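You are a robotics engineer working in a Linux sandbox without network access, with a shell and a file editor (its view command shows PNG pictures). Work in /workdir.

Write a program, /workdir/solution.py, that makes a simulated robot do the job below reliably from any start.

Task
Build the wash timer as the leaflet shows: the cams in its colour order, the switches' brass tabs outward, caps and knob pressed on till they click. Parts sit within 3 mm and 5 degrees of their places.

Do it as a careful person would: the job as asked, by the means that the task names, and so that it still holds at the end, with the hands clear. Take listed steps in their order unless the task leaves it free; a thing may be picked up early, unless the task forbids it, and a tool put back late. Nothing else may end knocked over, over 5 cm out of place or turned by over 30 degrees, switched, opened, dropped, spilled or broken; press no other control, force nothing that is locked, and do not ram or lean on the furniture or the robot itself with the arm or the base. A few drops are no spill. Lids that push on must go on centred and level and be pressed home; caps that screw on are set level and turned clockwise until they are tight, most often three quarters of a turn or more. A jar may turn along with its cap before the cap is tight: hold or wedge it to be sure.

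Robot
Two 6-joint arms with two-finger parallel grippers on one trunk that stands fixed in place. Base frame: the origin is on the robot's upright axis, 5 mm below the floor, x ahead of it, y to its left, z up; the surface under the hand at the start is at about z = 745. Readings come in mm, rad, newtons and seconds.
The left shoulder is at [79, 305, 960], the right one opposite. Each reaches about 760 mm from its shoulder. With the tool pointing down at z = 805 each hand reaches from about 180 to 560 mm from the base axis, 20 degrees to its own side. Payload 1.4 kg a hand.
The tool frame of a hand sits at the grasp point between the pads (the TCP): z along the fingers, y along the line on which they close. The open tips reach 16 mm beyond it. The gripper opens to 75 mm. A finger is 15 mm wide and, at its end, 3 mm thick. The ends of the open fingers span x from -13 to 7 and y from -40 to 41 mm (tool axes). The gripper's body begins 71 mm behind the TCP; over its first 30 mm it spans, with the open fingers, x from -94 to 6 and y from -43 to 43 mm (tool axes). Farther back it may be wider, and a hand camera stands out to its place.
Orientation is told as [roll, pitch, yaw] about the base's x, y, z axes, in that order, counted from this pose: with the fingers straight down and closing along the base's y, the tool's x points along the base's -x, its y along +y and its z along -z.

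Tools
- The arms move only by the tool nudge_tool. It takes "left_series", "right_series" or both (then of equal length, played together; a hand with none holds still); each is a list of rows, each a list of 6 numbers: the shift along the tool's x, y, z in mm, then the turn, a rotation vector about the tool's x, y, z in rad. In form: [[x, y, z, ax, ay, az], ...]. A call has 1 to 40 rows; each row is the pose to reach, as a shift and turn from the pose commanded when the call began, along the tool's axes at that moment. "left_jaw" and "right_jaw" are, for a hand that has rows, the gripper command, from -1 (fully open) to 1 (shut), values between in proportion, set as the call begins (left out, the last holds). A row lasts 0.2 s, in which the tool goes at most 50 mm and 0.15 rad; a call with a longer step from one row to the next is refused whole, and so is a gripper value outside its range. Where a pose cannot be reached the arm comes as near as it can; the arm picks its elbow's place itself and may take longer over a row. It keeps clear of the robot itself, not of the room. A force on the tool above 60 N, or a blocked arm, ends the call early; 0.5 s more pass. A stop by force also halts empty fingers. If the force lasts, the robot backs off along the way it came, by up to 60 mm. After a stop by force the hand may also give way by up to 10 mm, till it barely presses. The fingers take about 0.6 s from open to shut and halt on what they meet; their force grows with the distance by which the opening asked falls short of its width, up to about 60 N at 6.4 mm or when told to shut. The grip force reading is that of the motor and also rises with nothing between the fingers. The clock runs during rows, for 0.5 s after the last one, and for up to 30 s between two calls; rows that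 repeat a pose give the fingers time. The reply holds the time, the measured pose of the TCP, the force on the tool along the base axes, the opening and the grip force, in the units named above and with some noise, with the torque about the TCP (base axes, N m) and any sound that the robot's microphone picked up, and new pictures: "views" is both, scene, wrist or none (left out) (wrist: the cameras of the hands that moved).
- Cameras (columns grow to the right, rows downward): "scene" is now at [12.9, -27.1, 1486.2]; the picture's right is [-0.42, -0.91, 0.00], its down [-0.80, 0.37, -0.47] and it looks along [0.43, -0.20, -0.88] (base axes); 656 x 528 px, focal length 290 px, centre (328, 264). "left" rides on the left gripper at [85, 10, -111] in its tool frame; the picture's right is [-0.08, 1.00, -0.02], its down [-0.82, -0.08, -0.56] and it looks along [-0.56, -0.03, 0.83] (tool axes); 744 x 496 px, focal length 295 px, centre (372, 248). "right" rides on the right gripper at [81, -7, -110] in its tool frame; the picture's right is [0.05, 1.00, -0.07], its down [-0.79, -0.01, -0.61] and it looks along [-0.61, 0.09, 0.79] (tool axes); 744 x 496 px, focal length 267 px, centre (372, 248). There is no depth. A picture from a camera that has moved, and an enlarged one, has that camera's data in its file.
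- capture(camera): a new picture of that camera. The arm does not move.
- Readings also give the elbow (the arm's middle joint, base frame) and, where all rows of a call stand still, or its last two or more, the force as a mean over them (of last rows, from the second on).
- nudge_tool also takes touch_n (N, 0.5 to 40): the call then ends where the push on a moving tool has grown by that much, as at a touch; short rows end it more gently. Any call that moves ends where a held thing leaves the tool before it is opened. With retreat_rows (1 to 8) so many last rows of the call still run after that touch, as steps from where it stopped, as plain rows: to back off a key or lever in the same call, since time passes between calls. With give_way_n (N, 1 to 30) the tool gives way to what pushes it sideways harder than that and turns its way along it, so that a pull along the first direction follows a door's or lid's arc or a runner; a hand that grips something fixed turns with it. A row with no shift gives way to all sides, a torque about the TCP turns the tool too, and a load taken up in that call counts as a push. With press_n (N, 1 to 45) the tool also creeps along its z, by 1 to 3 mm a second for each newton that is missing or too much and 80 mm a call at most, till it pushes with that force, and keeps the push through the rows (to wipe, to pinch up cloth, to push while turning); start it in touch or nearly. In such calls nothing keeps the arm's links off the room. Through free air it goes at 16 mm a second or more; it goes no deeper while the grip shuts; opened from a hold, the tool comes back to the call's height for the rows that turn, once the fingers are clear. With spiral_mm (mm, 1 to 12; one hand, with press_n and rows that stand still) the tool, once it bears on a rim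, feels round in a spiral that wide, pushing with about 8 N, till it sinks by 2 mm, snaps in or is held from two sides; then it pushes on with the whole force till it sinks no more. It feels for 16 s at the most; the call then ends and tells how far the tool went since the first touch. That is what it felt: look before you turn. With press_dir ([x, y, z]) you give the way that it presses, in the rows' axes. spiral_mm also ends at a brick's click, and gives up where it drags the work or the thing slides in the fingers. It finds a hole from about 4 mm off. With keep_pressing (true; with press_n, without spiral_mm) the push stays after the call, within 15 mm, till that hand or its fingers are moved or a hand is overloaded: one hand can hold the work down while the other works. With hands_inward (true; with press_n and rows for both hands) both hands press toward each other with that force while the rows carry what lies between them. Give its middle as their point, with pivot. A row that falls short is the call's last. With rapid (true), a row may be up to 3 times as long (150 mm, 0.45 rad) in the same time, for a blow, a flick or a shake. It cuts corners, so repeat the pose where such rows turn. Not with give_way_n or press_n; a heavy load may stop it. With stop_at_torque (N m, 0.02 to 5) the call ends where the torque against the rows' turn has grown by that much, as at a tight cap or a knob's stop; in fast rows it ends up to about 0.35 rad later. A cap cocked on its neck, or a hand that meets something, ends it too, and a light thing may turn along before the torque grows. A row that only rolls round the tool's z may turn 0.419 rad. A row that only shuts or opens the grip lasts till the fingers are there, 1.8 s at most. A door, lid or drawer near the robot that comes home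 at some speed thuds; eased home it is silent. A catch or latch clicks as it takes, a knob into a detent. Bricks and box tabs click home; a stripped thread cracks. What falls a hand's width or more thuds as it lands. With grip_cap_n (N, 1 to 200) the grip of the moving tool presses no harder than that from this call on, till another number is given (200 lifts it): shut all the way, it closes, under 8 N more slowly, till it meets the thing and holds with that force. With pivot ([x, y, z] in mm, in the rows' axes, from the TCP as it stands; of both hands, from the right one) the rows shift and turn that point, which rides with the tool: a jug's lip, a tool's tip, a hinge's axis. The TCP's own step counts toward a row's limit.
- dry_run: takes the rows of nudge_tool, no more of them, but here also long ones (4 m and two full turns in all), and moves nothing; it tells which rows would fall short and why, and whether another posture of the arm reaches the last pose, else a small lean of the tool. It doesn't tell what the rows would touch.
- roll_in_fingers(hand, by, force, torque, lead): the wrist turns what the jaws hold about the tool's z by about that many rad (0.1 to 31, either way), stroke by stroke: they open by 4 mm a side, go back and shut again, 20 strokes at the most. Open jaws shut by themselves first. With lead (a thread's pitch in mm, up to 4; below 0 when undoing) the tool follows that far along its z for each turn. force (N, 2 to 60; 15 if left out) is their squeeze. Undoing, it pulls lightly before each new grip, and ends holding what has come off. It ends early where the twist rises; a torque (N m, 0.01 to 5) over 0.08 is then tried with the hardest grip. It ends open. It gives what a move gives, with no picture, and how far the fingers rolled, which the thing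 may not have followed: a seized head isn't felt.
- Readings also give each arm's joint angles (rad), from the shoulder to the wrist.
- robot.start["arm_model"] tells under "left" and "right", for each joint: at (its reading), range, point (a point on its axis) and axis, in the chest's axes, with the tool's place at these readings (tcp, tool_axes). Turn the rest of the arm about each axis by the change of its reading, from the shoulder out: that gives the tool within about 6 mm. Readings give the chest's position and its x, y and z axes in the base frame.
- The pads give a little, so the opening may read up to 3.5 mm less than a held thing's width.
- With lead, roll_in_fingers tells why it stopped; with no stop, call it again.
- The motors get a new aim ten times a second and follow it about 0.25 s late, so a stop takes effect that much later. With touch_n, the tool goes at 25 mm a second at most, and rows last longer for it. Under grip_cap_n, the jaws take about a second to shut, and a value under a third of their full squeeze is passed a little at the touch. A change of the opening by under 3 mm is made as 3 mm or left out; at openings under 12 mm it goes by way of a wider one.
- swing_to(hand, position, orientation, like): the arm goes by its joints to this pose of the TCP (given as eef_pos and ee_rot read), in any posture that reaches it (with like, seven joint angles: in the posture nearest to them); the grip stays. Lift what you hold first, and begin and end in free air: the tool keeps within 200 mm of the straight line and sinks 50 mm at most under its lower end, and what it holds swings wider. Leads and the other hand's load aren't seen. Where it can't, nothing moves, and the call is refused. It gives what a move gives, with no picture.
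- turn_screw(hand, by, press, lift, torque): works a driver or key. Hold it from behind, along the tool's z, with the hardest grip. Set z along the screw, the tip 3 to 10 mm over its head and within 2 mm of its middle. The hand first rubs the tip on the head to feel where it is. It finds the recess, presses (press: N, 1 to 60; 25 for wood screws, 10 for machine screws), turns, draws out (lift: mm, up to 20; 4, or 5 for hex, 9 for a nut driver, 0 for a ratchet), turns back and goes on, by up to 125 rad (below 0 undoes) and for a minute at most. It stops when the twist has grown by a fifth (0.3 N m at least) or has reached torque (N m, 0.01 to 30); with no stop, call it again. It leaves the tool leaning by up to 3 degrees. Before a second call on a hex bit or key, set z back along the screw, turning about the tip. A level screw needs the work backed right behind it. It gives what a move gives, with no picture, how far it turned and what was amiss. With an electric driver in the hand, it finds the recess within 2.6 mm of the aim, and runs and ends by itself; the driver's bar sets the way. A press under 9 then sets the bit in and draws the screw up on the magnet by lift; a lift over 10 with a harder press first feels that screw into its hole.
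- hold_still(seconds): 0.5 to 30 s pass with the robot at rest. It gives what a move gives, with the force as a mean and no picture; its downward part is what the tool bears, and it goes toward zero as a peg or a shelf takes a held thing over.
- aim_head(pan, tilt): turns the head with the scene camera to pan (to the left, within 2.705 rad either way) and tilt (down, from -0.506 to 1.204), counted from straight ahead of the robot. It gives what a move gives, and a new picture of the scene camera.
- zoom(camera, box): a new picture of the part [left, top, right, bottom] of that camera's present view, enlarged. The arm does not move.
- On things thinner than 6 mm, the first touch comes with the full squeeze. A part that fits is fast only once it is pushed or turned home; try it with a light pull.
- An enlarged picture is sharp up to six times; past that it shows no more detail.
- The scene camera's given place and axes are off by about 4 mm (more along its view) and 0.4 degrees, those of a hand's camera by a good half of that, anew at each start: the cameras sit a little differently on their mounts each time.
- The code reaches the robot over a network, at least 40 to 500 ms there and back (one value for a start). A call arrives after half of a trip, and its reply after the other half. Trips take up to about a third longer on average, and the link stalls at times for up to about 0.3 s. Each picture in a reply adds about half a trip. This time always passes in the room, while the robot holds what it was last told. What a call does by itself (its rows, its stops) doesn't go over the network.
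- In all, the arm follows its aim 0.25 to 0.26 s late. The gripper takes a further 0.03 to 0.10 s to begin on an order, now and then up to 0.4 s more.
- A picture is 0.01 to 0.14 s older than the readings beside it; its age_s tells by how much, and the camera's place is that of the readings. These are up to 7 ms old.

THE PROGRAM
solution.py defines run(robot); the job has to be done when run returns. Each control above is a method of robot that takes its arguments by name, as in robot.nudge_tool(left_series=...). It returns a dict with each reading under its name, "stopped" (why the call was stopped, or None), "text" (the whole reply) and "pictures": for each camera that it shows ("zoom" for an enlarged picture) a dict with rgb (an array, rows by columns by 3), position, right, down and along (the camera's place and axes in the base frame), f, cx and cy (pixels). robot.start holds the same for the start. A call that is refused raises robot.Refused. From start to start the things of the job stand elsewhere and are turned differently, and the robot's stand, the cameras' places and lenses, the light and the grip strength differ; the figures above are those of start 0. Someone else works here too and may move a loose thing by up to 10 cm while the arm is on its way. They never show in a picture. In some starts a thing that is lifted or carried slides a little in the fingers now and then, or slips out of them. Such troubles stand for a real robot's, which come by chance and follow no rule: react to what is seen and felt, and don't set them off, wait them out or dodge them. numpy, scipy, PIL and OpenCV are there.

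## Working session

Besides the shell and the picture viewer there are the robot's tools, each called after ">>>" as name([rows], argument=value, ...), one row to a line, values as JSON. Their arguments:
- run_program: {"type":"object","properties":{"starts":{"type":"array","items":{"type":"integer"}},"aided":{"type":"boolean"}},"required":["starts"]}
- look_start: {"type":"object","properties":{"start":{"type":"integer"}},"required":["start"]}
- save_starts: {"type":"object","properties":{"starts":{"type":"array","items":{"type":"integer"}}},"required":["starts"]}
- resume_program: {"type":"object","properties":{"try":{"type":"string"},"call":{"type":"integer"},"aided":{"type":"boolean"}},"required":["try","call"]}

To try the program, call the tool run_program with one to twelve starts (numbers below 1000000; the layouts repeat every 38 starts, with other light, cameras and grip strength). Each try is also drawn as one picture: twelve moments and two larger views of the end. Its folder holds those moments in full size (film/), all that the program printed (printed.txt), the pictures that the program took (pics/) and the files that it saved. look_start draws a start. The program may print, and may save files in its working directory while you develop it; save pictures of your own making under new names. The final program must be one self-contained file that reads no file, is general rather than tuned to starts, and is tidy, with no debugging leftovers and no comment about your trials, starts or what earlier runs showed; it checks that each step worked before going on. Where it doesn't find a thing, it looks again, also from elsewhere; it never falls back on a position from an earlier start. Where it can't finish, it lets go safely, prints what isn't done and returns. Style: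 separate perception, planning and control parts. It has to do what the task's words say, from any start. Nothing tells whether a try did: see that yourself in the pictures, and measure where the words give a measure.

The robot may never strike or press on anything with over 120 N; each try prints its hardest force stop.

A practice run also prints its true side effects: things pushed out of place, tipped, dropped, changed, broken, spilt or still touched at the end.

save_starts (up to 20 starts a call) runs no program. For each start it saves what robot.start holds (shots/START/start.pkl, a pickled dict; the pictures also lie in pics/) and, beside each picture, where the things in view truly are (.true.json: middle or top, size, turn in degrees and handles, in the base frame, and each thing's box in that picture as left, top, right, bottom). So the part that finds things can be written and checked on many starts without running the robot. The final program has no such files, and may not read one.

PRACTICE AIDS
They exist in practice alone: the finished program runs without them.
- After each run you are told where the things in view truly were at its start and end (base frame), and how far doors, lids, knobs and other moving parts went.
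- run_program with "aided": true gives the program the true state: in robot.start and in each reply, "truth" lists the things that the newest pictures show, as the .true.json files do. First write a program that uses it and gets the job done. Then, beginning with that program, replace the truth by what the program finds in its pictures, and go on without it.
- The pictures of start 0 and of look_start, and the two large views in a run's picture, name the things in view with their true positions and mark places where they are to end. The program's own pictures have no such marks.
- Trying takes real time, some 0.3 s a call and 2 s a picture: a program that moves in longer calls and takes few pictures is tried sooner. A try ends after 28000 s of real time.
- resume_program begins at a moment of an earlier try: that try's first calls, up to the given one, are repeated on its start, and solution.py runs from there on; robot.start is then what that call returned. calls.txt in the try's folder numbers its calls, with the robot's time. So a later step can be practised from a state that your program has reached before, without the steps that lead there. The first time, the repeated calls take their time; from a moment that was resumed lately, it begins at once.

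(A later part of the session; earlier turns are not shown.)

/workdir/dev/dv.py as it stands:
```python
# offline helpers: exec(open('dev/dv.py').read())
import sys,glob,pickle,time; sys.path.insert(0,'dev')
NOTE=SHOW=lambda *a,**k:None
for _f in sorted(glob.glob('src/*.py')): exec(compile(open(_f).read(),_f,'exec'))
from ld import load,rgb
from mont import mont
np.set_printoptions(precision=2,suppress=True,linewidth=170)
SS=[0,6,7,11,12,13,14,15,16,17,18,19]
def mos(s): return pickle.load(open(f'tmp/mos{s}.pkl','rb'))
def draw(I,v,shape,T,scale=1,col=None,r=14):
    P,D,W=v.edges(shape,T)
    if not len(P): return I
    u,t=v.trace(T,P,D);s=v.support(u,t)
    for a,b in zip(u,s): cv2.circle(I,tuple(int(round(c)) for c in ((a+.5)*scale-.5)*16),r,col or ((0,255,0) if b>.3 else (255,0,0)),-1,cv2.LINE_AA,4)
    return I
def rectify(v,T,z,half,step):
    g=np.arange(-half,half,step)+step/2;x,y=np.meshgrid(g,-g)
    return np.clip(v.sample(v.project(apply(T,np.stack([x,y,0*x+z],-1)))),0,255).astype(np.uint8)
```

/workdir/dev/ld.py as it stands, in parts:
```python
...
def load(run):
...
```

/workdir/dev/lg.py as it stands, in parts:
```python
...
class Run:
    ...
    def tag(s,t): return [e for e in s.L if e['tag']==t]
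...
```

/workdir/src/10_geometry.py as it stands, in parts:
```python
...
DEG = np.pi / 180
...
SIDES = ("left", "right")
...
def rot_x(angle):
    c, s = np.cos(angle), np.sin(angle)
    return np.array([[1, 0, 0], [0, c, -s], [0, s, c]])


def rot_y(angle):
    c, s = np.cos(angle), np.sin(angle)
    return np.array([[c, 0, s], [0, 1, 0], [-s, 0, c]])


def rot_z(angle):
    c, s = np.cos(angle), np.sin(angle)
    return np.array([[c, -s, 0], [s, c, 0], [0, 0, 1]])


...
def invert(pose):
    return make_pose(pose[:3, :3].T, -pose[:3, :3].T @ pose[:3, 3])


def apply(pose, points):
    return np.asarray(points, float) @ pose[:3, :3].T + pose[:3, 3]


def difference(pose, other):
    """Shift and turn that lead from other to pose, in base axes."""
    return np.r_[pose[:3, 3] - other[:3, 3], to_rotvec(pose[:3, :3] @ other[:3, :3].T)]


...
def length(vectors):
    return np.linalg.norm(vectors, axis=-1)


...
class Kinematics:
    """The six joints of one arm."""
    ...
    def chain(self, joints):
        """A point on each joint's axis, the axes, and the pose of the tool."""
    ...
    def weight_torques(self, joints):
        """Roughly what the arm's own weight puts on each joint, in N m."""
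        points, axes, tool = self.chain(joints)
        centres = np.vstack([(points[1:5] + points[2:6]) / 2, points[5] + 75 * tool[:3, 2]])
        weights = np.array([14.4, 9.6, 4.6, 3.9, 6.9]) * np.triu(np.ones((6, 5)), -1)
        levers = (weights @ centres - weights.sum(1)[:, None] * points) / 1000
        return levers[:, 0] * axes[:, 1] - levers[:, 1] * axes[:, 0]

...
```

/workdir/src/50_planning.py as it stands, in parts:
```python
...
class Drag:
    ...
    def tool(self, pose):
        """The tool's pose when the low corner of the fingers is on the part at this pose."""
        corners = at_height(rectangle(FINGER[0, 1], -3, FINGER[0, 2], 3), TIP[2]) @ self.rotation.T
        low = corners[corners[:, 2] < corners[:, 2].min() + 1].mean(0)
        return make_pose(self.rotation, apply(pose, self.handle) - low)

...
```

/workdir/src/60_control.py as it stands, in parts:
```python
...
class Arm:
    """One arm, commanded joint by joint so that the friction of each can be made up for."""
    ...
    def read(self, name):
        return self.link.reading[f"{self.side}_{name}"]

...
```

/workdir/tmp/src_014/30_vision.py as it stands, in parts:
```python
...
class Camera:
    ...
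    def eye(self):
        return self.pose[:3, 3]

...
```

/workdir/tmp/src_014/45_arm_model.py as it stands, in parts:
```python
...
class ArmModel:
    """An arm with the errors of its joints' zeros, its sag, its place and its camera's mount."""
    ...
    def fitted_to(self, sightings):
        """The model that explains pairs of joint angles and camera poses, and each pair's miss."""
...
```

>>> run_program(starts=[4,5,8])

```text
start 4: the program ran to its end; ended at 528 s after 250 calls; force stops 0; side effects: none; picture: runs/015_start4/film.png
truly, at the start (base frame, mm): timer gearbox middle [520.0, -23.0, 800.0], turned -62.0 degrees; ratchet wheel middle [566.0, 187.0, 746.0], turned -176.0 degrees; red cam middle [606.0, 274.0, 746.0], turned 32.0 degrees; switch block middle [383.0, -274.0, 746.0], turned -44.0 degrees; white cam middle [679.0, 181.0, 746.0], turned -31.0 degrees; switch block middle [305.0, -229.0, 742.0], turned 3.0 degrees; blue cam middle [713.0, 302.0, 746.0], turned -149.0 degrees; switch block middle [352.0, -384.0, 746.0], turned -45.0 degrees; yellow cam middle [508.0, 205.0, 746.0], turned 90.0 degrees; switch block middle [466.0, -287.0, 746.0], turned -115.0 degrees; green cam middle [423.0, 271.0, 742.0], turned -94.0 degrees; switch block middle [433.0, -332.0, 746.0], turned -153.0 degrees; orange cam middle [575.0, 369.0, 746.0], turned -54.0 degrees; switch block middle [422.0, -408.0, 746.0], turned -156.0 degrees; pillar middle [445.0, -204.0, 771.0], turned -159.0 degrees; bridge plate middle [565.0, -318.0, 746.0], turned 77.0 degrees
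truly, at the end (base frame, mm): timer gearbox middle [608.0, -14.0, 800.0], turned -61.0 degrees; ratchet wheel middle [566.0, 187.0, 746.0], turned -176.0 degrees; red cam middle [606.0, 274.0, 746.0], turned 32.0 degrees; switch block middle [383.0, -274.0, 746.0], turned -44.0 degrees; white cam middle [679.0, 181.0, 746.0], turned -31.0 degrees; switch block middle [305.0, -229.0, 742.0], turned 3.0 degrees; blue cam middle [713.0, 302.0, 746.0], turned -149.0 degrees; switch block middle [352.0, -384.0, 746.0], turned -45.0 degrees; yellow cam middle [508.0, 205.0, 746.0], turned 90.0 degrees; switch block middle [466.0, -287.0, 746.0], turned -115.0 degrees; green cam middle [423.0, 271.0, 742.0], turned -94.0 degrees; switch block middle [433.0, -332.0, 746.0], turned -153.0 degrees; orange cam middle [575.0, 369.0, 746.0], turned -54.0 degrees; switch block middle [422.0, -408.0, 746.0], turned -156.0 degrees; pillar middle [532.0, -208.0, 771.0], turned 140.0 degrees; pillar middle [445.0, -204.0, 771.0], turned -159.0 degrees
94 trouble what=the right arm stopped short: stopped in row 17 (right hand): the held thing left the tool; the
139 trouble what=the right arm stopped short: stopped in row 11 (right hand): the held thing left the tool; th
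161 trouble what=the right arm stopped short: stopped in row 5 (right hand): the held thing left the tool; the
186 trouble what=the right arm stopped short: stopped in row 6 (right hand): the held thing left the tool; the
209 trouble what=the fingers missed the gearbox
231 trouble what=the right arm stopped short: stopped in row 26 (right hand): the held thing left the tool; th
249 trouble what=the gearbox is not where it was
Stopped: the gearbox is not where it was. Not fitted: ratchet wheel, switch, red cam, switch, white cam, switch, blue cam, switch, yellow cam, switch, green cam, switch, orange cam, pillar, pillar, bridge, cap, cap, dial, knob.
calls [250, 150] wall 671 cpu 185 sim 527.7

start 5: the program ran to its end; ended at 1256 s after 673 calls; force stops 0; side effects: none; picture: runs/015_start5/film.png
truly, at the start (base frame, mm): timer gearbox middle [538.0, -38.0, 804.0], turned -77.0 degrees; ratchet wheel middle [398.0, 250.0, 750.0], turned -55.0 degrees; red cam middle [306.0, 230.0, 746.0], turned -32.0 degrees; switch block middle [506.0, -300.0, 750.0], turned 108.0 degrees; white cam middle [395.0, 376.0, 746.0], turned -147.0 degrees; switch block middle [545.0, -359.0, 750.0], turned -29.0 degrees; blue cam middle [544.0, 327.0, 750.0], turned -9.0 degrees; switch block middle [442.0, -416.0, 746.0], turned 177.0 degrees; yellow cam middle [406.0, 154.0, 750.0], turned -174.0 degrees; switch block middle [433.0, -336.0, 746.0], turned 159.0 degrees; green cam middle [476.0, 235.0, 750.0], turned 124.0 degrees; switch block middle [682.0, -368.0, 750.0], turned -177.0 degrees; orange cam middle [473.0, 150.0, 750.0], turned 37.0 degrees; switch block middle [579.0, -281.0, 750.0], turned 163.0 degrees; pillar middle [626.0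, -238.0, 775.0], turned -50.0 degrees; pillar middle [577.0, -225.0, 775.0], turned -111.0 degrees
truly, at the end (base frame, mm): timer gearbox middle [534.0, -38.0, 804.0], turned -75.0 degrees; ratchet wheel middle [398.0, 250.0, 750.0], turned -55.0 degrees; red cam middle [306.0, 230.0, 746.0], turned -32.0 degrees; switch block middle [506.0, -300.0, 750.0], turned 108.0 degrees; white cam middle [395.0, 376.0, 746.0], turned -147.0 degrees; switch block middle [545.0, -359.0, 750.0], turned -29.0 degrees; blue cam middle [544.0, 327.0, 750.0], turned -9.0 degrees; switch block middle [442.0, -416.0, 746.0], turned 177.0 degrees; yellow cam middle [406.0, 154.0, 750.0], turned -174.0 degrees; switch block middle [433.0, -336.0, 746.0], turned 159.0 degrees; green cam middle [476.0, 235.0, 750.0], turned 124.0 degrees; switch block middle [682.0, -368.0, 750.0], turned -177.0 degrees; orange cam middle [473.0, 150.0, 750.0], turned 37.0 degrees; switch block middle [579.0, -281.0, 750.0], turned 163.0 degrees; pillar middle [626.0, -238.0, 775.0], turned -50.0 degrees; pillar middle [577.0, -225.0, 775.0], turned -111.0 degrees
Stopped: no way was found for the ratchet wheel. Not fitted: ratchet wheel, switch, red cam, switch, white cam, switch, blue cam, switch, yellow cam, switch, green cam, switch, orange cam, pillar, pillar, bridge, cap, cap, dial, knob.
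calls [673, 373] wall 1502 cpu 374 sim 1255.2

start 8: the program ran to its end; ended at 450 s after 257 calls; force stops 0; side effects: none; picture: runs/015_start8/film.png
truly, at the start (base frame, mm): timer gearbox middle [555.0, -96.0, 807.0], turned -18.0 degrees; ratchet wheel middle [568.0, 125.0, 753.0], turned 106.0 degrees; switch block middle [481.0, -360.0, 753.0], turned -141.0 degrees; white cam middle [477.0, 127.0, 753.0], turned 50.0 degrees; switch block middle [471.0, -479.0, 753.0], turned -172.0 degrees; blue cam middle [487.0, 296.0, 753.0], turned -163.0 degrees; switch block middle [395.0, -339.0, 749.0], turned 71.0 degrees; yellow cam middle [566.0, 192.0, 753.0], turned -161.0 degrees; switch block middle [546.0, -356.0, 753.0], turned -116.0 degrees; green cam middle [666.0, 281.0, 753.0], turned -9.0 degrees; switch block middle [543.0, -426.0, 753.0], turned -150.0 degrees; orange cam middle [556.0, 363.0, 749.0], turned -87.0 degrees; switch block middle [390.0, -471.0, 749.0], turned -65.0 degrees; pillar middle [561.0, -282.0, 778.0], turned 123.0 degrees; pillar middle [521.0, -309.0, 778.0], turned -41.0 degrees; bridge plate middle [666.0, -378.0, 753.0], turned 95.0 degrees
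truly, at the end (base frame, mm): timer gearbox middle [439.0, -142.0, 807.0], turned -4.0 degrees; ratchet wheel middle [439.0, -142.0, 787.0], turned -4.0 degrees; red cam middle [593.0, 273.0, 753.0], turned -87.0 degrees; switch block middle [484.0, -360.0, 753.0], turned -142.0 degrees; white cam middle [480.0, 129.0, 753.0], turned 50.0 degrees; switch block middle [473.0, -479.0, 753.0], turned -173.0 degrees; blue cam middle [491.0, 298.0, 753.0], turned -163.0 degrees; switch block middle [395.0, -339.0, 749.0], turned 71.0 degrees; yellow cam middle [569.0, 194.0, 753.0], turned -161.0 degrees; switch block middle [550.0, -357.0, 753.0], turned -117.0 degrees; green cam middle [670.0, 283.0, 753.0], turned -9.0 degrees; switch block middle [546.0, -427.0, 753.0], turned -151.0 degrees; orange cam middle [554.0, 391.0, 749.0], turned -78.0 degrees; switch block middle [390.0, -471.0, 749.0], turned -65.0 degrees; pillar middle [565.0, -283.0, 778.0], turned 123.0 degrees; pillar middle [524.0, -309.0, 778.0], turned -42.0 degrees
The wash timer is built.
calls [257, 146] wall 640 cpu 114 sim 448.6
```

```bash
cd /workdir && for s in 4 5 8; do echo == $s; grep -E "slid|move |TEXT|trouble|survey" runs/015_start$s/notes.txt | cut -c1-230 | head -24; done
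```

```text
== 4
17 survey g=0.95 n=20 of=20 trays=[460.1 -307.6 -10.6 613.8 265.9 -24.6] low=[(0.65, 'ratchet wheel')]
63 move kind=SLIDE side=right cost=6.06 tilt=26.00 stop=False
71 slid w=9.60 way=[-38.4 2.96 0.00 0.00 0.00 -22.0] miss=[29.5 -0.71 2.38 1.26 -5.80 -2.27]
88 survey g=0.95 n=20 of=20 trays=[460.1 -307.6 -10.6 613.8 265.9 -24.6] low=[(0.65, 'ratchet wheel')]
88 slid total=[0.16 -0.95 0.00 0.00 0.00 -0.40] miss=[37.2 -0.59 0.00 0.00 0.00 21.6]
88 move kind=SLIDE side=right cost=6.04 tilt=26.00 stop=False
94 TEXT stopped in row 17 (right hand): the held thing left the tool; the commanded pose is now the measured one
94 trouble what=the right arm stopped short: stopped in row 17 (right hand): the held thing left the tool; the commanded pose is now the measured one
110 survey g=0.95 n=20 of=20 trays=[460.1 -307.6 -10.6 613.8 265.9 -24.6] low=[(0.65, 'ratchet wheel')]
110 move kind=SLIDE side=right cost=6.02 tilt=26.00 stop=False
117 slid w=9.20 way=[-36.8 3.63 0.00 -0.00 0.00 -21.6] miss=[27.9 -2.39 1.42 0.77 -5.63 -3.21]
133 survey g=0.95 n=20 of=20 trays=[460.1 -307.6 -10.6 613.8 265.9 -24.6] low=[(0.64, 'ratchet wheel')]
133 slid total=[0.20 -1.02 0.00 0.00 0.00 -0.38] miss=[37.2 -0.66 0.00 0.00 0.00 21.6]
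133 move kind=SLIDE side=right cost=6.02 tilt=26.00 stop=False
139 TEXT stopped in row 11 (right hand): the held thing left the tool; the commanded pose is now the measured one
139 trouble what=the right arm stopped short: stopped in row 11 (right hand): the held thing left the tool; the commanded pose is now the measured one
155 survey g=0.95 n=20 of=20 trays=[460.1 -307.6 -10.6 613.8 265.9 -24.6] low=[(0.66, 'ratchet wheel')]
155 move kind=SLIDE side=right cost=6.02 tilt=26.00 stop=False
161 TEXT stopped in row 5 (right hand): the held thing left the tool; the commanded pose is now the measured one
161 trouble what=the right arm stopped short: stopped in row 5 (right hand): the held thing left the tool; the commanded pose is now the measured one
177 survey g=0.94 n=20 of=20 trays=[460.1 -307.6 -10.6 613.8 265.9 -24.6] low=[(0.67, 'ratchet wheel')]
177 move kind=SLIDE side=right cost=6.05 tilt=26.00 stop=False
186 TEXT stopped in row 6 (right hand): the held thing left the tool; the commanded pose is now the measured one
186 trouble what=the right arm stopped short: stopped in row 6 (right hand): the held thing left the tool; the commanded pose is now the measured one
== 5
17 survey g=0.94 n=20 of=20 trays=[619.4 -317.7 12.0 476.1 219.9 12.0] low=[(0.77, 'ratchet wheel')]
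63 move kind=SLIDE side=right cost=3.36 tilt=18.00 stop=False
71 slid w=9.80 way=[-35.7 -13.0 0.00 0.00 0.00 0.00] miss=[28.1 10.3 1.52 2.10 -6.73 -0.02]
87 survey g=0.94 n=20 of=20 trays=[619.4 -317.7 12.0 475.6 219.7 12.0] low=[(0.77, 'ratchet wheel')]
87 slid total=[-0.83 -2.11 0.00 0.00 0.00 1.13] miss=[33.5 13.3 0.00 0.00 0.00 1.13]
87 move kind=SLIDE side=right cost=3.34 tilt=18.00 stop=False
97 slid w=9.40 way=[-33.5 -13.3 0.00 0.00 0.00 -1.13] miss=[27.0 10.1 2.56 2.47 -6.31 0.14]
113 survey g=0.94 n=20 of=20 trays=[619.4 -317.7 12.0 476.1 219.9 12.0] low=[(0.77, 'ratchet wheel')]
113 slid total=[-0.79 -2.09 0.00 0.00 0.00 1.12] miss=[33.5 13.3 0.00 0.00 0.00 1.12]
113 move kind=SLIDE side=right cost=3.34 tilt=18.00 stop=False
120 slid w=9.40 way=[-33.5 -13.3 0.00 0.00 -0.00 -1.12] miss=[25.5 10.3 2.75 2.18 -6.18 0.20]
137 survey g=0.95 n=20 of=20 trays=[619.4 -317.7 12.0 476.1 219.9 12.0] low=[(0.77, 'ratchet wheel')]
137 slid total=[-0.74 -2.06 0.00 0.00 0.00 1.13] miss=[33.5 13.3 0.00 0.00 0.00 1.13]
137 move kind=SLIDE side=right cost=3.35 tilt=18.00 stop=False
145 slid w=9.80 way=[-33.6 -13.2 0.00 0.00 0.00 -1.13] miss=[24.9 12.4 0.15 2.19 -6.24 0.61]
162 survey g=0.94 n=20 of=20 trays=[619.4 -317.7 12.0 476.1 219.9 12.0] low=[(0.77, 'ratchet wheel')]
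162 slid total=[-1.29 -3.56 0.00 0.00 0.00 1.87] miss=[32.0 13.5 0.00 0.00 0.00 1.87]
162 move kind=SLIDE side=right cost=3.33 tilt=18.00 stop=False
170 slid w=9.40 way=[-32.0 -13.4 0.00 -0.00 0.00 -1.87] miss=[23.8 12.3 0.40 2.18 -5.66 0.73]
186 survey g=0.94 n=20 of=20 trays=[619.4 -317.7 12.0 475.6 219.7 12.0] low=[(0.76, 'ratchet wheel')]
186 slid total=[-1.29 -3.57 0.00 0.00 0.00 1.87] miss=[31.9 13.5 0.00 0.00 0.00 1.87]
186 move kind=SLIDE side=right cost=3.33 tilt=18.00 stop=False
197 slid w=9.80 way=[-32.1 -13.4 0.00 0.00 -0.00 -1.87] miss=[24.4 12.7 1.60 2.32 -6.28 0.78]
214 survey g=0.94 n=20 of=20 trays=[619.4 -317.7 12.0 475.6 219.7 12.0] low=[(0.77, 'ratchet wheel')]
== 8
17 survey g=0.89 n=20 of=20 trays=[570.5 -373.3 3.73 567.9 190.4 -3.27] low=[(0.77, 'ratchet wheel')]
63 move kind=SLIDE side=right cost=10.89 tilt=26.00 stop=False
72 slid w=7.60 way=[-131.6 -47.9 0.00 0.00 0.00 0.00] miss=[13.1 2.80 0.37 0.47 -3.10 -0.84]
89 survey g=0.94 n=20 of=20 trays=[571.4 -373.3 3.73 567.9 190.4 -3.27] low=[(0.76, 'ratchet wheel')]
89 slid total=[-94.6 -80.4 0.00 0.00 0.00 14.5] miss=[16.3 1.63 0.00 0.00 0.00 14.5]
89 move kind=ratchet wheel side=left cost=2.46 tilt=18.00 stop=True
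109 move kind=ratchet wheel side=right cost=0.27 tilt=10.00 stop=False
152 survey g=0.95 n=19 of=19 trays=[570.5 -373.3 3.73 572.0 195.8 -1.27] low=[(0.91, 'green cam')]
158 slid w=2.50 way=[17.3 -60.9 0.00 -0.00 0.00 6.88] miss=[0.79 -0.56 0.56 -0.03 -0.22 0.26]
175 survey g=0.94 n=19 of=19 trays=[587.7 -418.0 10.7 572.0 195.8 -1.27] low=[(0.79, 'switch')]
181 slid w=2.10 way=[10.7 28.4 0.00 -0.00 0.00 4.88] miss=[1.65 2.99 -0.36 0.11 0.02 -0.06]
198 survey g=0.94 n=19 of=19 trays=[587.7 -418.0 10.7 591.0 240.6 3.73] low=[(0.78, 'switch')]
211 survey g=0.95 n=19 of=19 trays=[587.7 -418.0 10.7 591.0 240.6 3.73] low=[(0.79, 'switch')]
217 slid w=2.20 way=[-18.7 60.7 0.00 -0.00 -0.00 -7.00] miss=[1.95 0.87 -0.23 0.24 -0.17 -0.10]
234 survey g=0.94 n=19 of=19 trays=[574.4 -374.3 3.73 591.0 240.6 3.73] low=[(0.89, 'green cam')]
240 slid w=2.10 way=[-22.5 -34.2 0.00 0.00 0.00 -7.00] miss=[-2.78 0.17 0.55 -0.06 0.47 0.39]
257 survey g=0.94 n=19 of=19 trays=[574.4 -374.3 3.73 572.0 193.4 -3.27] low=[(0.91, 'knob')]
```

View /workdir/runs/015_start5/film.png

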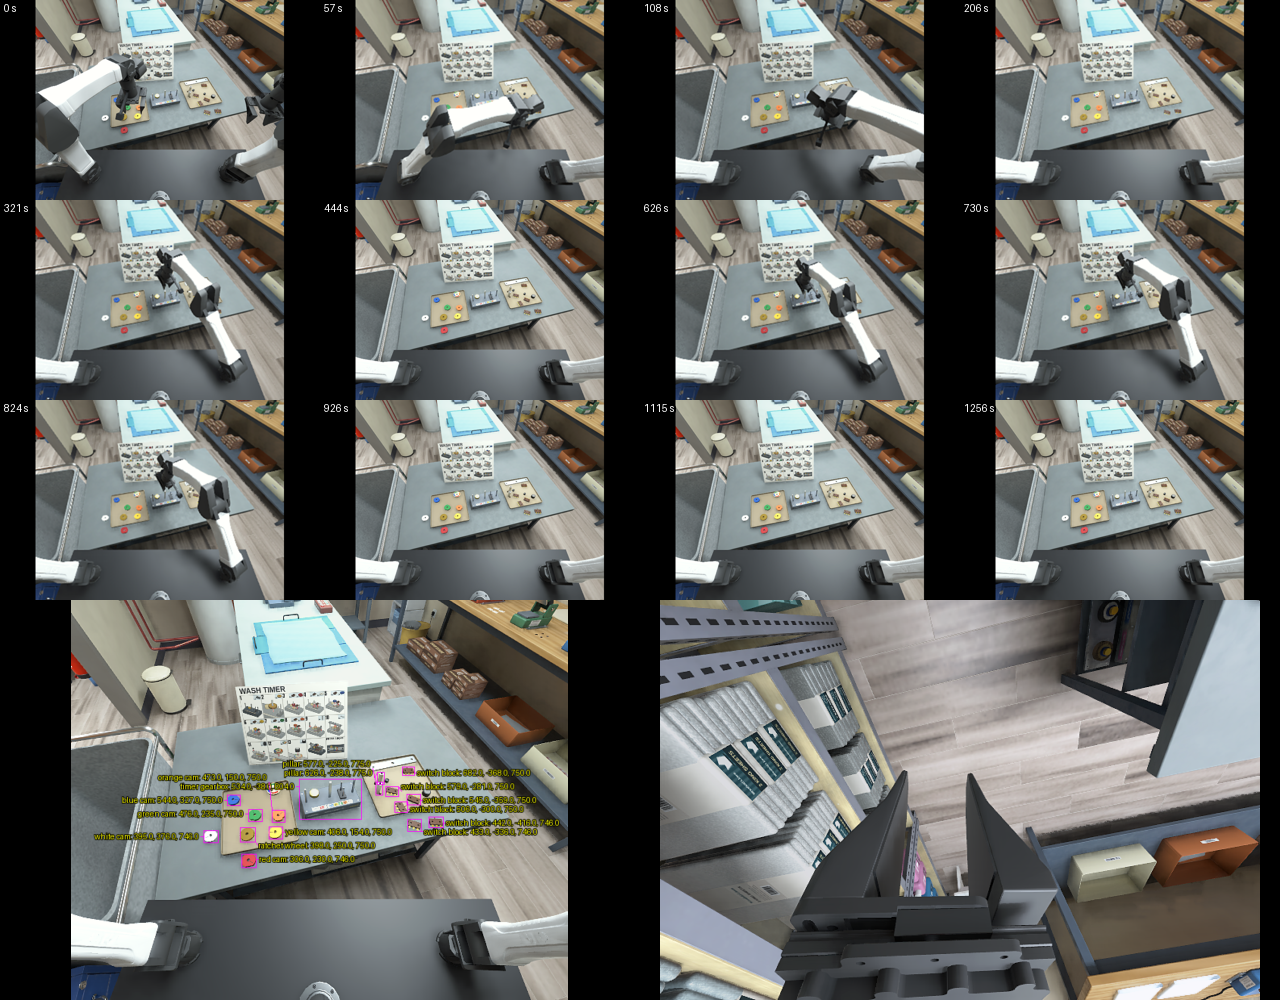

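```bash
cd /workdir && cat > dev/q2.py <<'EOF'
exec(open('dev/lg.py').read())
r=Run(sys.argv[1]);side=sys.argv[2]
for a in sys.argv[3:]:
  lo,hi=map(int,a.split('-'))
  for e in r.tag('call'):
    if lo<=e['n']<=hi and e['name']=='nudge_tool':
        p=e['reply'];print(e['n'],p['time'],np.array(p[side+'_eef_pos']),(np.array(p[side+'_ee_rot'])/DEG).round(1),'w',p[side+'_gripper_width'],'f',p[side+'_finger_force'],'F',p[side+'_contact_force'],(p['stopped'] or '')[:20])
  print()
EOF
python3 dev/q2.py 015:4 right 66-72 91-95 136-140 158-162 183-187; python3 dev/q2.py 015:8 right 67-73;python3 dev/q2.py 015:5 right 67-72; grep -E "slid|move |TEXT|trouble|survey" runs/015_start4/notes.txt | cut -c1-150 | tail -11
```

```text
66 143.6 [508.9 -32.3 888.4] [  0.3 -21.8  12.4] w 36.0 f 0.0 F [7.4, 4.0, -0.6] 
67 144.8 [514.9 -35.5 886.4] [  0.2 -22.1  12. ] w 36.0 f 0.1 F [-11.2, -6.8, -3.3] 
68 147.4 [512.7 -32.1 856.8] [  0.1 -21.8  12.6] w 36.0 f 0.1 F [0.0, 0.1, 3.4] 
69 148.7 [514.8 -33.5 857.5] [  0.  -21.9  12.4] w 9.6 f 56.9 F [-9.3, -5.9, -0.3] 
70 154.9 [502.2 -33.5 858.3] [ -0.1 -26.9 -11.3] w 9.6 f 56.9 F [15.7, 5.2, 0.2] 
71 157.5 [506.7 -33.4 857.9] [  0.4 -27.6 -12. ] w 9.6 f 57.1 F [5.8, 3.9, 0.0] 
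72 158.8 [506.9 -32.1 858. ] [  0.6 -27.7 -12. ] w 35.6 f 0.0 F [-0.3, -1.3, -1.1] 

91 197.0 [506.8 -29.7 890.1] [ -0.9 -22.3  -2.6] w 35.6 f 0.0 F [10.1, 5.6, 0.9] 
92 199.6 [508.4 -28.9 859.6] [ -1.4 -22.1  -2. ] w 35.6 f 0.1 F [1.7, 1.0, 2.8] 
93 200.8 [508.9 -31.2 859. ] [ -2.  -22.1  -2.1] w 9.6 f 57.2 F [-4.5, -2.9, 0.5] 
94 205.2 [478.7 -26.9 856.4] [ -4.6 -21.6 -13.5] w 0.0 f 43.9 F [2.4, 1.6, 0.5] stopped in row 17 (r
95 207.2 [479.6 -26.2 914. ] [ -4.2 -22.1 -13.7] w 0.0 f 44.2 F [-11.2, -7.9, -2.9] 

136 294.3 [508.7 -29.8 890.1] [ -1.  -22.5  -2.4] w 36.2 f 0.1 F [12.9, 8.5, 1.2] 
137 296.9 [507.6 -31.2 856.2] [ -1.3 -21.7  -2.5] w 36.2 f 0.1 F [-5.6, -3.9, 1.4] 
138 298.1 [507.4 -32.3 855.2] [ -1.7 -21.7  -2.5] w 9.6 f 57.0 F [-4.1, -2.9, -1.6] 
139 301.2 [484.4 -25.5 854.1] [ -2.6 -20.4  -9.4] w 0.0 f 40.8 F [1.8, 2.3, -0.1] stopped in row 11 (r
140 303.2 [485.7 -22.9 914.9] [ -2.5 -20.7  -9.5] w 0.0 f 41.1 F [-12.3, -8.7, -3.1] 

158 338.4 [509.4 -29.5 889.6] [ -0.9 -22.2  -2.3] w 36.0 f 0.1 F [11.8, 8.0, 1.5] 
159 340.9 [509.1 -32.5 858.3] [ -1.6 -21.7  -2.3] w 36.0 f 0.1 F [-1.8, -0.5, 1.1] 
160 342.1 [509.3 -33.6 858.6] [ -1.8 -21.7  -2.3] w 9.6 f 57.0 F [-8.5, -4.8, -0.2] 
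161 344.2 [495.3 -30.3 858.9] [ -2.5 -20.2  -5. ] w 0.0 f 44.4 F [2.2, 1.9, 0.8] stopped in row 5 (ri
162 346.2 [493.8 -29.2 913. ] [ -2.5 -20.4  -4.9] w 0.0 f 43.5 F [-12.5, -8.5, -3.8] 

183 385.1 [512.8 -32.  893. ] [ -0.5 -22.7  -2.4] w 36.0 f 0.1 F [10.1, 6.7, 1.3] 
184 387.8 [507.6 -30.8 857.3] [ -1.2 -21.9  -2.2] w 36.0 f 0.1 F [2.0, -0.1, 2.7] 
185 389.0 [508.7 -32.3 858. ] [ -1.5 -22.   -2.4] w 9.6 f 57.1 F [-4.1, -2.8, 0.7] 
186 390.9 [492.8 -28.3 857.4] [ -2.3 -20.3  -5.2] w 0.0 f 43.9 F [1.8, 0.4, -0.3] stopped in row 6 (ri
187 393.0 [493.4 -27.3 911.3] [ -2.  -20.8  -5.1] w 0.0 f 43.7 F [-8.7, -5.8, -3.0] 

67 156.1 [551.7 -96.3 897.7] [ -0.7 -24.1  -1.4] w 36.0 f 0.0 F [-4.8, -1.4, 0.5] 
68 157.2 [549.  -95.9 893.5] [ -1.4 -23.6  -1. ] w 36.0 f 0.0 F [-1.4, -1.2, 2.8] 
69 159.8 [547.1 -98.4 862.5] [ -1.5 -22.8  -1.2] w 36.0 f 0.0 F [1.9, 1.7, 3.0] 
70 161.0 [547.  -98.  863.2] [ -1.9 -22.9  -0.9] w 8.5 f 51.5 F [0.0, -0.5, 0.8] 
71 167.8 [ 428.8 -144.4  859.9] [ -1.8 -25.9  -1.7] w 7.8 f 51.9 F [9.9, 4.6, 0.1] 
72 170.1 [ 429.8 -145.2  860.2] [ -1.8 -26.   -2. ] w 7.6 f 51.9 F [0.7, 1.0, 1.6] 
73 171.2 [ 429.6 -144.4  860.4] [ -1.7 -26.   -1.9] w 35.7 f 0.0 F [1.1, -0.3, -1.2] 

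67 139.8 [533.3 -31.2 900.2] [ -2.6 -21.8  33.9] w 36.0 f 0.2 F [0.5, -0.9, 1.5] 
68 142.2 [533.6 -31.3 867.9] [ -2.5 -20.8  33.7] w 36.0 f 0.1 F [-5.1, -3.6, 1.0] 
69 143.3 [534.6 -32.1 869.2] [ -2.2 -21.   33.4] w 9.8 f 55.3 F [-14.5, -7.3, -0.5] 
70 145.9 [520.3 -31.7 872.8] [ -3.7 -26.7  34.4] w 9.8 f 55.5 F [16.1, 9.2, -0.7] 
71 148.5 [524.1 -33.6 872.3] [ -4.1 -27.5  34.3] w 9.8 f 54.8 F [3.5, 1.4, 0.3] 
72 149.6 [524.4 -34.1 872.2] [ -4.1 -27.5  34.3] w 35.7 f 0.0 F [2.9, 1.8, -0.3] 

186 trouble what=the right arm stopped short: stopped in row 6 (right hand): the held thing left the tool; the commanded pose is now the measured one
202 survey g=0.94 n=20 of=20 trays=[460.1 -307.6 -10.6 618.7 277.1 -23.6] low=[(0.66, 'ratchet wheel')]
202 move kind=SLIDE side=right cost=6.08 tilt=26.00 stop=False
209 trouble what=the fingers missed the gearbox
225 survey g=0.94 n=20 of=20 trays=[460.1 -307.6 -10.6 618.7 277.1 -23.6] low=[(0.66, 'ratchet wheel')]
225 move kind=SLIDE side=right cost=6.07 tilt=26.00 stop=False
231 TEXT stopped in row 26 (right hand): the held thing left the tool; the commanded pose is now the measured one
231 trouble what=the right arm stopped short: stopped in row 26 (right hand): the held thing left the tool; the commanded pose is now the measured one
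247 survey g=0.95 n=20 of=20 trays=[460.1 -307.6 -10.6 613.8 265.9 -24.6] low=[(0.65, 'ratchet wheel')]
247 move kind=SLIDE side=right cost=4.59 tilt=26.00 stop=False
249 trouble what=the gearbox is not where it was
```

```bash
cd /workdir && cat >> dev/lg.py <<'EOF'
def model_of(r,side):
    e=[e for e in r.tag('sightings') if e['side']==side][-1]
    return ArmModel(Kinematics(side),e['mount']).fitted_to(e['sightings'])[0]
EOF
cat > dev/q3.py <<'EOF'
exec(open('dev/lg.py').read())
for name in ('015:4','015:5','015:8'):
    r=Run(name);m=model_of(r,'right');F=r.tag('follow')
    for e in [e for e in r.shows.values() if e['what']=='gearbox'][:7 if '4' in name else 1]:
        f=[f for f in F if f['n']>e['n'] and not f['free']][0];T=m.tool(f['after']);G=m.tool(f['goal'])
        print(name,e['n'],e['pic'],'score %.2f'%e['score'],'vs guess',difference(e['pose'],e['guess'])[:3],'shaft top in tool',apply(invert(T)@e['pose'],[0,0,123]),'goal',apply(invert(G)@e['pose'],[0,0,123]))
EOF
python3 dev/q3.py; grep calibrated runs/015_start4/notes.txt | cut -c1-300
```

```text
015:4 65 38 score 0.85 vs guess [-1.31 -0.22 -2.33] shaft top in tool [-6.56  1.85  1.18] goal [-6.37  0.33  1.64]
015:4 90 52 score 0.87 vs guess [-3.88  1.74  0.61] shaft top in tool [-7.48  0.68  1.04] goal [-6.44  0.03  1.69]
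015:4 112 66 score 0.87 vs guess [-4.2   1.52  0.04] shaft top in tool [-5.33  2.03  1.79] goal [-6.53 -0.1   1.71]
015:4 135 80 score 0.88 vs guess [-3.73  1.51  0.2 ] shaft top in tool [-10.72   0.92  -0.8 ] goal [-6.44  0.06  1.69]
015:4 157 94 score 0.89 vs guess [-3.21  1.77  1.2 ] shaft top in tool [-9.42  1.28 -0.13] goal [-6.35  0.21  1.64]
015:4 179 108 score 0.88 vs guess [-4.23  1.3   0.24] shaft top in tool [-9.83  1.26  0.23] goal [-6.33  0.22  1.63]
015:4 204 122 score 0.89 vs guess [-3.96  2.07  0.9 ] shaft top in tool [-11.09   1.91   0.58] goal [-6.44  0.04  1.7 ]
015:5 65 38 score 0.89 vs guess [2.78 0.82 0.35] shaft top in tool [-9.84  1.73 -2.06] goal [-5.57  0.04  0.92]
015:8 65 38 score 0.91 vs guess [-1.99  3.72  1.65] shaft top in tool [-9.12  0.37 -0.99] goal [-6.49 -0.17  1.73]
37 calibrated worst=[4.07 3.72 2.69 2.34 3.45 6.66 1.87 15.1 3.94 2.42] zeros=[-0.67 -0.07 -1.47 0.40 -2.31 2.96] shift=[-12.1 7.67 -2.96] mount=[-2.17 0.91 1.23]
60 calibrated worst=[5.29 2.89 4.97 10.6 0.57 3.68 0.93 6.36 5.38 1.92] zeros=[-0.11 -1.28 0.48 -5.15 1.33 -1.37] shift=[-26.6 8.64 3.72] mount=[-1.89 0.97 -5.40]
```

```bash
cd /workdir && for d in runs/014_start{4,5,8,2,10,12} runs/015_start{5,8}; do echo $d; grep calibrated $d/notes.txt | cut -d' ' -f3- | cut -c1-200; done; cat dev/ov.py; grep "own pic" runs/015_start4/notes.txt | awk '{print $4,$6}' | tr '\n' ' '
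```

```text
runs/014_start4
worst=[4.07 5.24 3.92 2.83 2.15 7.46 1.90 14.0 2.91 3.39] zeros=[-0.75 -0.21 -3.71 1.56 -2.32 2.82] shift=[-12.3 7.55 -7.17] mount=[-2.16 0.58 1.76]
worst=[4.44 2.31 3.07 20.5 0.83 2.49 1.22 13.2 4.20 3.69] zeros=[-0.04 -1.16 0.75 -4.72 1.29 -1.27] shift=[-27.6 7.46 1.90] mount=[-1.94 1.05 -5.40]
runs/014_start5
worst=[3.82 2.22 5.52 1.56 1.65 2.91 4.20 1.05 3.87 2.93] zeros=[0.23 -0.26 0.25 -0.23 1.30 -1.65] shift=[-2.59 -4.70 2.05] mount=[-4.42 2.87 0.51]
worst=[1.17 1.04 1.23 1.75 1.08 1.31 1.57 0.98 0.81 1.51] zeros=[-0.52 -0.46 -0.41 3.72 -0.66 5.26] shift=[11.3 -4.94 -3.73] mount=[-3.83 0.86 -0.01]
runs/014_start8
worst=[1.62 1.09 1.51 1.23 2.45 2.14 8.39 1.63 2.82 3.33] zeros=[-0.45 -0.53 0.67 1.35 -1.29 -2.36] shift=[8.82 0.68 3.43] mount=[-1.11 -1.02 0.10]
worst=[2.96 2.24 0.78 3.28 2.12 2.31 4.60 14.2 2.60 0.85] zeros=[0.01 -0.35 0.35 -3.40 0.72 1.45] shift=[-10.8 1.22 6.46] mount=[1.00 -2.60 -3.62]
runs/014_start2
worst=[4.22 3.65 2.52 1.61 3.01 2.19 8.45 10.4 1.94 2.78] zeros=[0.95 -0.45 -0.75 -0.36 3.76 -0.33] shift=[0.54 -8.63 -4.97] mount=[-1.70 2.65 -4.91]
worst=[2.05 3.68 1.41 4.13 1.81 2.40 7.42 1.91 2.66 2.13] zeros=[0.37 -0.61 -0.34 0.21 1.60 3.23] shift=[1.27 -4.67 -9.79] mount=[-2.75 -1.68 -2.27]
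runs/014_start10
worst=[2.33 1.61 7.44 1.43 1.85 4.24 5.69 6.97 4.62 3.11] zeros=[0.77 -0.76 0.89 3.69 3.28 2.36] shift=[18.0 -3.95 -11.8] mount=[-4.08 3.25 0.73]
worst=[2.29 0.81 2.81 1.77 1.11 2.22 3.01 5.86 2.82 1.18] zeros=[-0.23 -0.50 -0.61 2.47 -0.16 0.82] shift=[12.1 -1.40 -11.5] mount=[-1.97 2.28 -1.89]
runs/014_start12
worst=[0.62 1.33 0.62 1.27 1.38 0.99 2.88 1.38 1.40 0.90] zeros=[0.80 -0.91 0.38 -0.63 1.94 1.17] shift=[2.22 -5.34 -2.36] mount=[-4.42 -0.17 1.43]
worst=[1.28 2.60 3.36 1.18 0.89 2.67 2.85 3.79 1.08 1.39] zeros=[-0.33 0.15 0.56 -0.31 0.54 1.86] shift=[-3.30 -4.37 0.00] mount=[-3.26 -3.20 0.38]
runs/015_start5
worst=[4.10 2.70 3.91 1.88 1.32 4.22 1.05 6.30 1.25 2.39] zeros=[0.19 -0.46 -1.46 -0.09 1.33 -1.68] shift=[-2.54 -4.95 1.65] mount=[-4.52 2.66 0.34]
worst=[1.41 0.74 0.59 2.26 0.74 1.48 1.97 1.52 1.45 0.86] zeros=[-0.61 -0.64 -0.14 3.65 -0.67 5.18] shift=[11.5 -3.91 -3.08] mount=[-3.79 0.69 0.20]
runs/015_start8
worst=[1.19 0.85 1.84 0.95 1.95 2.72 8.53 1.45 1.68 3.77] zeros=[-0.46 -0.44 0.38 1.46 -1.28 -2.34] shift=[8.89 0.72 3.21] mount=[-1.14 -1.21 -0.05]
worst=[1.74 2.10 0.81 2.75 1.51 2.03 5.18 3.10 3.39 0.62] zeros=[0.05 -0.27 -0.28 -3.02 0.72 1.47] shift=[-10.9 0.90 5.46] mount=[0.96 -2.53 -3.04]
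exec(open('dev/lg.py').read())
# ov.py cols scale run:start pic pic ... run:start pic ...
ims=[]
for a in sys.argv[3:]:
    if ':' in a: R=Run(a)
    else: ims.append(R.rgb(int(a[1:])) if a[0]=='r' else R.over(int(a)))
mont(ims,int(sys.argv[1]),'tmp/m.png',float(sys.argv[2]))
14 0.92) 15 0.94) 16 0.87) 17 0.83) 18 0.89) 19 0.91) 20 0.87) 21 0.91) 22 0.91) 23 0.92) 26 0.84) 27 0.85) 28 0.88) 29 0.81) 30 0.85) 31 0.87) 32 0.90) 33 0.90) 34 0.87) 35 0.94) 
```

```bash
cd /workdir && cat > dev/q4.py <<'EOF'
exec(open('dev/lg.py').read())
for name,side in (('015:4','right'),('015:4','left'),('014:2','left')):
    r=Run(name);m=model_of(r,side);e=[e for e in r.tag('sightings') if e['side']==side][-1]
    C=[np.delete(c['reply'][side+'_joint angles'],2) for c in r.tag('call') if 'time' in c['reply'] and side+'_joint angles' in c['reply']];C=np.array(C)
    print(name,side)
    for q,cam in e['sightings']:
        mo=C[length(C-q).argmin()];d=difference(m.tool(q)@m.mount,cam);R=cam[:3,:3]
        print((q/DEG).round().astype(int),((mo-q)/Arm.SLACK).round(1),'cam',(R.T@d[:3]).round(1),(R.T@d[3:]/DEG).round(2),'gb',(apply(invert(m.tool(q)@m.mount),r.tag('world')[0]['gearbox'][:3,3])-apply(invert(cam),r.tag('world')[0]['gearbox'][:3,3])).round(1))
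EOF
python3 dev/q4.py
```

```text
015:4 right
[31 19 86 46 89  1] [ 1.  1. -1. -1.  1.  1.] cam [-1.4 -4.6 -1. ] [-0.47 -0.28 -0.03] gb [ 2.9  2.2 -0.7]
[ -7   6 102  78  60 -96] [-0.8 -1.   1.   1.  -1.  -1. ] cam [ 0.3  0.7 -0. ] [ 0.41 -0.07  0.27] gb [-0.5  3.5  1.3]
[ 40  34  67  82  98 -93] [ 1.  1. -1.  1.  1.  1.] cam [-1.9 -2.8 -0.1] [-0.21  0.12 -0.02] gb [ 1.3  1.7 -0.7]
[ 21  55  37  82  63 -66] [-1.   1.  -1.   0.6 -1.   1. ] cam [4.7 1.8 2.9] [-0.1   0.26 -0.28] gb [-5.1 -2.3 -3.3]
[ 18   3 116  49  65 -52] [-1. -1.  1. -1.  1.  1.] cam [-0.2  0.3  0.2] [0.04 0.05 0.06] gb [-0.2  0.1 -0.3]
[ 57  27  87  49 107  40] [ 1.  1. -1.  1.  1.  1.] cam [-0.9  2.4  1.1] [ 0.15 -0.04  0.38] gb [ 0.3 -0.4 -0.7]
[ 37  -5 124  46 111  49] [-1. -1.  1. -1.  1.  1.] cam [ 0.5  0.6 -0.5] [ 0.07 -0.13 -0.1 ] gb [0.6 0.2 0.3]
[ 39  55  37  81 115  67] [ 0.5  1.  -1.   1.   1.   1. ] cam [ 2.6 -2.  -1.9] [-0.29 -0.01 -0.26] gb [-1.8  0.7  1.1]
[ 65  -4 112  77 117  97] [ 1. -1.  1.  1.  1.  1.] cam [0.8 3.6 1.8] [0.37 0.16 0.34] gb [-3.1 -1.7 -0.2]
[ 31  27  77  79  78 108] [-1.  1. -1. -1. -1.  1.] cam [-0.3 -0.4  1. ] [ 0.08  0.12 -0.15] gb [-0.2  1.3 -0.5]
015:4 left
[35 34 64 53 85 -8] [ 1.   1.  -0.2 -1.  -1.  -1. ] cam [-0.9 -1.1 -1.7] [-0.04  0.38 -0.3 ] gb [-0.1  1.   1.7]
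[  45   25   77   73  103 -108] [ 1. -1.  1.  1.  1. -1.] cam [-0.6  0.4 -2.3] [-0.03  0.45  0.35] gb [-2.9 -1.3  3.1]
[ 28  42  59  80  64 -96] [-1.  1. -1.  1. -1.  1.] cam [-0.3 -2.2  1. ] [-0.45 -0.16  0.13] gb [ 0.6  0.1 -2.5]
[ 13   0 105  68  64 -79] [-1. -1.  1. -1.  1.  1.] cam [ 0.6  0.4 -0.1] [ 0.26 -0.32 -0.24] gb [ 2.5  2.3 -0.2]
[ 34   5 111  42  73 -41] [ 1.  1.  1. -1.  1.  1.] cam [-0.2 -1.1  0.8] [-0.5   0.02 -0.01] gb [ 0.1 -2.  -1.9]
[ 64  -1 107  45 101  13] [ 1. -1. -1.  1.  1.  1.] cam [ 1.  3. -1.] [-0.31  0.1  -0.58] gb [-0.3 -3.6  0.6]
[ 34   2 104  48 107  27] [-1.  1. -1.  1.  1.  1.] cam [0.2 0.2 0. ] [0.14 0.24 0.03] gb [-1.8  0.8 -0.4]
[ 72  42  49  72 116  50] [ 0.8  1.  -0.5  1.   1.   1. ] cam [ 0.2  8.4 -2.9] [-0.1  -0.29 -0.92] gb [ 4.2 -6.4  1.7]
[ 40  51  42  83 121  81] [-1.  1. -1.  1.  1.  1.] cam [-0.5  0.8 -2.1] [ 0.1  -0.21  0.18] gb [ 0.9 -0.1  2.7]
[21 36 59 81 81 92] [-1. -1.  1.  1. -1.  1.] cam [ 0.  -0.2  1.2] [-0.06 -0.05  0.28] gb [-0.6  0.5 -1.3]
014:2 left
[53 36 63 52 86 -6] [ 1.   1.  -1.  -1.  -0.7 -1. ] cam [ 0.2 -1.7 -1.7] [-0.37  0.28 -0.3 ] gb [-0.6 -0.2  0.4]
[  63   32   68   77   97 -100] [ 1. -1.  1.  1.  1. -1.] cam [-1.  0. -2.] [-0.1   0.37  0.4 ] gb [-2.1 -1.4  2.4]
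[ 45  43  59  78  58 -89] [-1.   1.  -1.   0.4 -1.   1. ] cam [ 0.4 -1.   1. ] [-0.23 -0.23  0.14] gb [ 0.2 -0.2 -2. ]
[ 26  -1 107  68  58 -76] [-1. -1.  1. -1.  1.  1.] cam [ 0.3 -0.4  0.1] [-0.07 -0.22 -0.07] gb [ 1.7  0.1 -1. ]
[ 25  28  72  55  70 -30] [-1.  1. -1. -1.  1.  1.] cam [-0.6 -0.6  0.7] [ 0.4  -0.05 -0.02] gb [0.9 3.3 0.4]
[ 37   0 107  44  90   7] [ 1. -1.  1. -1.  1.  1.] cam [0.3 0.3 0. ] [0.14 0.28 0.04] gb [-2.3  0.7 -0.6]
[ 82  -7 114  45  97  21] [ 1. -1.  1.  1.  1.  1.] cam [ 1.8  3.5 -1.1] [-0.56 -0.07 -0.61] gb [ 0.4 -6.  -0.6]
[ 91  35  60  70 111  59] [ 1.  1. -1.  1.  1.  1.] cam [-0.6  6.3 -1.5] [ 0.01 -0.13 -0.55] gb [ 3.  -4.5  1.1]
[ 55  40  63  67 113  69] [-1.  1.  1. -1.  1.  1.] cam [-0.4  0.1 -1.1] [0.05 0.01 0.22] gb [-0.3  0.5  1.2]
[ 40  25  77  76  75 102] [-1. -1.  1.  1. -1.  1.] cam [0.6 0.5 0.5] [ 0.06 -0.17  0.27] gb [-0.4  0.5  0. ]
```

```bash
cd /workdir && cat > dev/q5.py <<'EOF'
exec(open('dev/lg.py').read())
if not os.path.exists('tmp/sight.pkl'):
  D=[]
  for name in ['013:%d'%s for s in (0,13,14,19)]+['014:%d'%s for s in range(1,13)]:
    r=Run(name)
    for side in SIDES:
        e=[e for e in r.tag('sightings') if e['side']==side][-1]
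        C=np.array([np.delete(c['reply'][side+'_joint angles'],2) for c in r.tag('call') if side+'_joint angles' in c['reply']])
        D.append((name,side,e['mount'],[(q,(C[length(C-q).argmin()]-q)/Arm.SLACK,cam) for q,cam in e['sightings']],r.tag('world')[0]['gearbox']))
  pickle.dump(D,open('tmp/sight.pkl','wb'))
D=pickle.load(open('tmp/sight.pkl','rb'))
def lin(name,side,mount,S,G):
    k=Kinematics(side);m,_=ArmModel(k,mount).fitted_to([(q,c) for q,s,c in S]);F={};y=[]
    for q,s,cam in S:
        tau=k.weight_torques(q);P,A,T=k.chain(q+m.zeros+m.sag*tau);f={}
        tw=lambda a,p:np.r_[np.cross(a,T[:3,3]-p),a]
        J=[tw(a,p) for a,p in zip(A,P)]
        for j in range(6):
            f['zero%d'%j]=J[j]*.05;f['sag%d'%j]=J[j]*tau[j]*[0,.0015,.005,.007,.007,0][j]
            f['slack%d'%j]=J[j]*s[j]*.003;f['gain%d'%j]=J[j]*(q[j]-[.5,.4,1.3,1.1,1.57,0][j])*.02
            f['quad%d'%j]=J[j]*(q[j]-[.5,.4,1.3,1.1,1.57,0][j])**2*.02
            f['gsign%d'%j]=J[j]*np.tanh(tau[j]/.03)*.005
            for h in (1,2,3): f['h%d_%d:s'%(h,j)]=J[j]*np.sin(h*q[j])*.01;f['h%d_%d:c'%(h,j)]=J[j]*np.cos(h*q[j])*.01
        R=[np.eye(3),rot_z(k.sign*q[0])]
        for j in (1,2,3): R.append(R[-1]@rot_y(q[j]))
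        R.append(R[-1]@rot_x(k.sign*(q[4]-np.pi/2)))
        for j in range(6):
            for a in range(3): f['tilt%d:%d'%(j,a)]=tw(R[j][:,a],P[j])*.01;f['len%d:%d'%(j,a)]=np.r_[R[j][:,a],0,0,0]*2
        for a in range(3):
            f['shift:%d'%a]=np.eye(6)[a]*10;f['mshift:%d'%a]=np.r_[T[:3,a],0,0,0]*3;f['mturn:%d'%a]=tw(T[:3,a],apply(T,m.mount[:3,3]))*.005
            f['mturnbig:%d'%a]=f['mturn:%d'%a]*4
        d=cam[:3,3]-G[:3,3]-[0,0,60];f['scale']=np.r_[d,0,0,0]*.01
        res=difference(cam@invert(m.mount),m.tool(q))
        x0={**{'zero%d'%j:m.zeros[j]/.05 for j in range(6)},**{'sag%d'%j:m.sag[j]/[1,.0015,.005,.007,.007,1][j] for j in range(6)},**{'shift:%d'%a:m.shift[a]/10 for a in range(3)},**{'mshift:%d'%a:(m.mount-mount)[a,3]/3 for a in range(3)},**{'mturn:%d'%a:difference(m.mount,mount)[3+a]/.005 for a in range(3)}}
        y.append((res+sum(f[a]*b for a,b in x0.items()))/ArmModel.SCATTER)
        for a,b in f.items(): F.setdefault(a,[]).append(b/ArmModel.SCATTER)
    return {a:np.ravel(b) for a,b in F.items()},np.ravel(y)
LL=[lin(*d) for d in D]
groups=sorted({a.split(':')[0] for a in LL[0][0]})
def ev(gs,full=False):
    tot=0;out=[]
    for F,y in LL:
        ks=[a for a in F if a.split(':')[0] in gs];A=np.stack([F[a]*gs[a.split(':')[0]] for a in ks],1);H=A.T@A+np.eye(len(ks));x=np.linalg.solve(H,A.T@y);r=y-A@x
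        tot+=r@r+x@x+np.linalg.slogdet(H)[1];out.append((dict(zip(ks,x)),r))
    return out if full else tot/len(LL)
gs={g:1 for g in groups if g.startswith(('zero','sag','shift','mshift')) or g=='mturn'}
if __name__=='__main__':
  print(ev(gs))
  for _ in range(9):
    c=sorted((ev({**gs,g:1}),g) for g in groups if g not in gs);print([(round(a,1),b) for a,b in c[:4]]);gs[c[0][1]]=1
  print(np.std([r.reshape(-1,6) for _,r in ev(gs,True) if len(r)==60],axis=(0,1)))
EOF
python3 dev/q5.py | sed 's/np.float64//g'
```

```text
Traceback (most recent call last):
  File "/workdir/dev/q5.py", line 9, in <module>
    D.append((name,side,e['mount'],[(q,(C[length(C-q).argmin()]-q)/Arm.SLACK,cam) for q,cam in e['sightings']],r.tag('world')[0]['gearbox']))
                                                                                                               ~~~~~~~~~~~~~~^^^
IndexError: list index out of range
```

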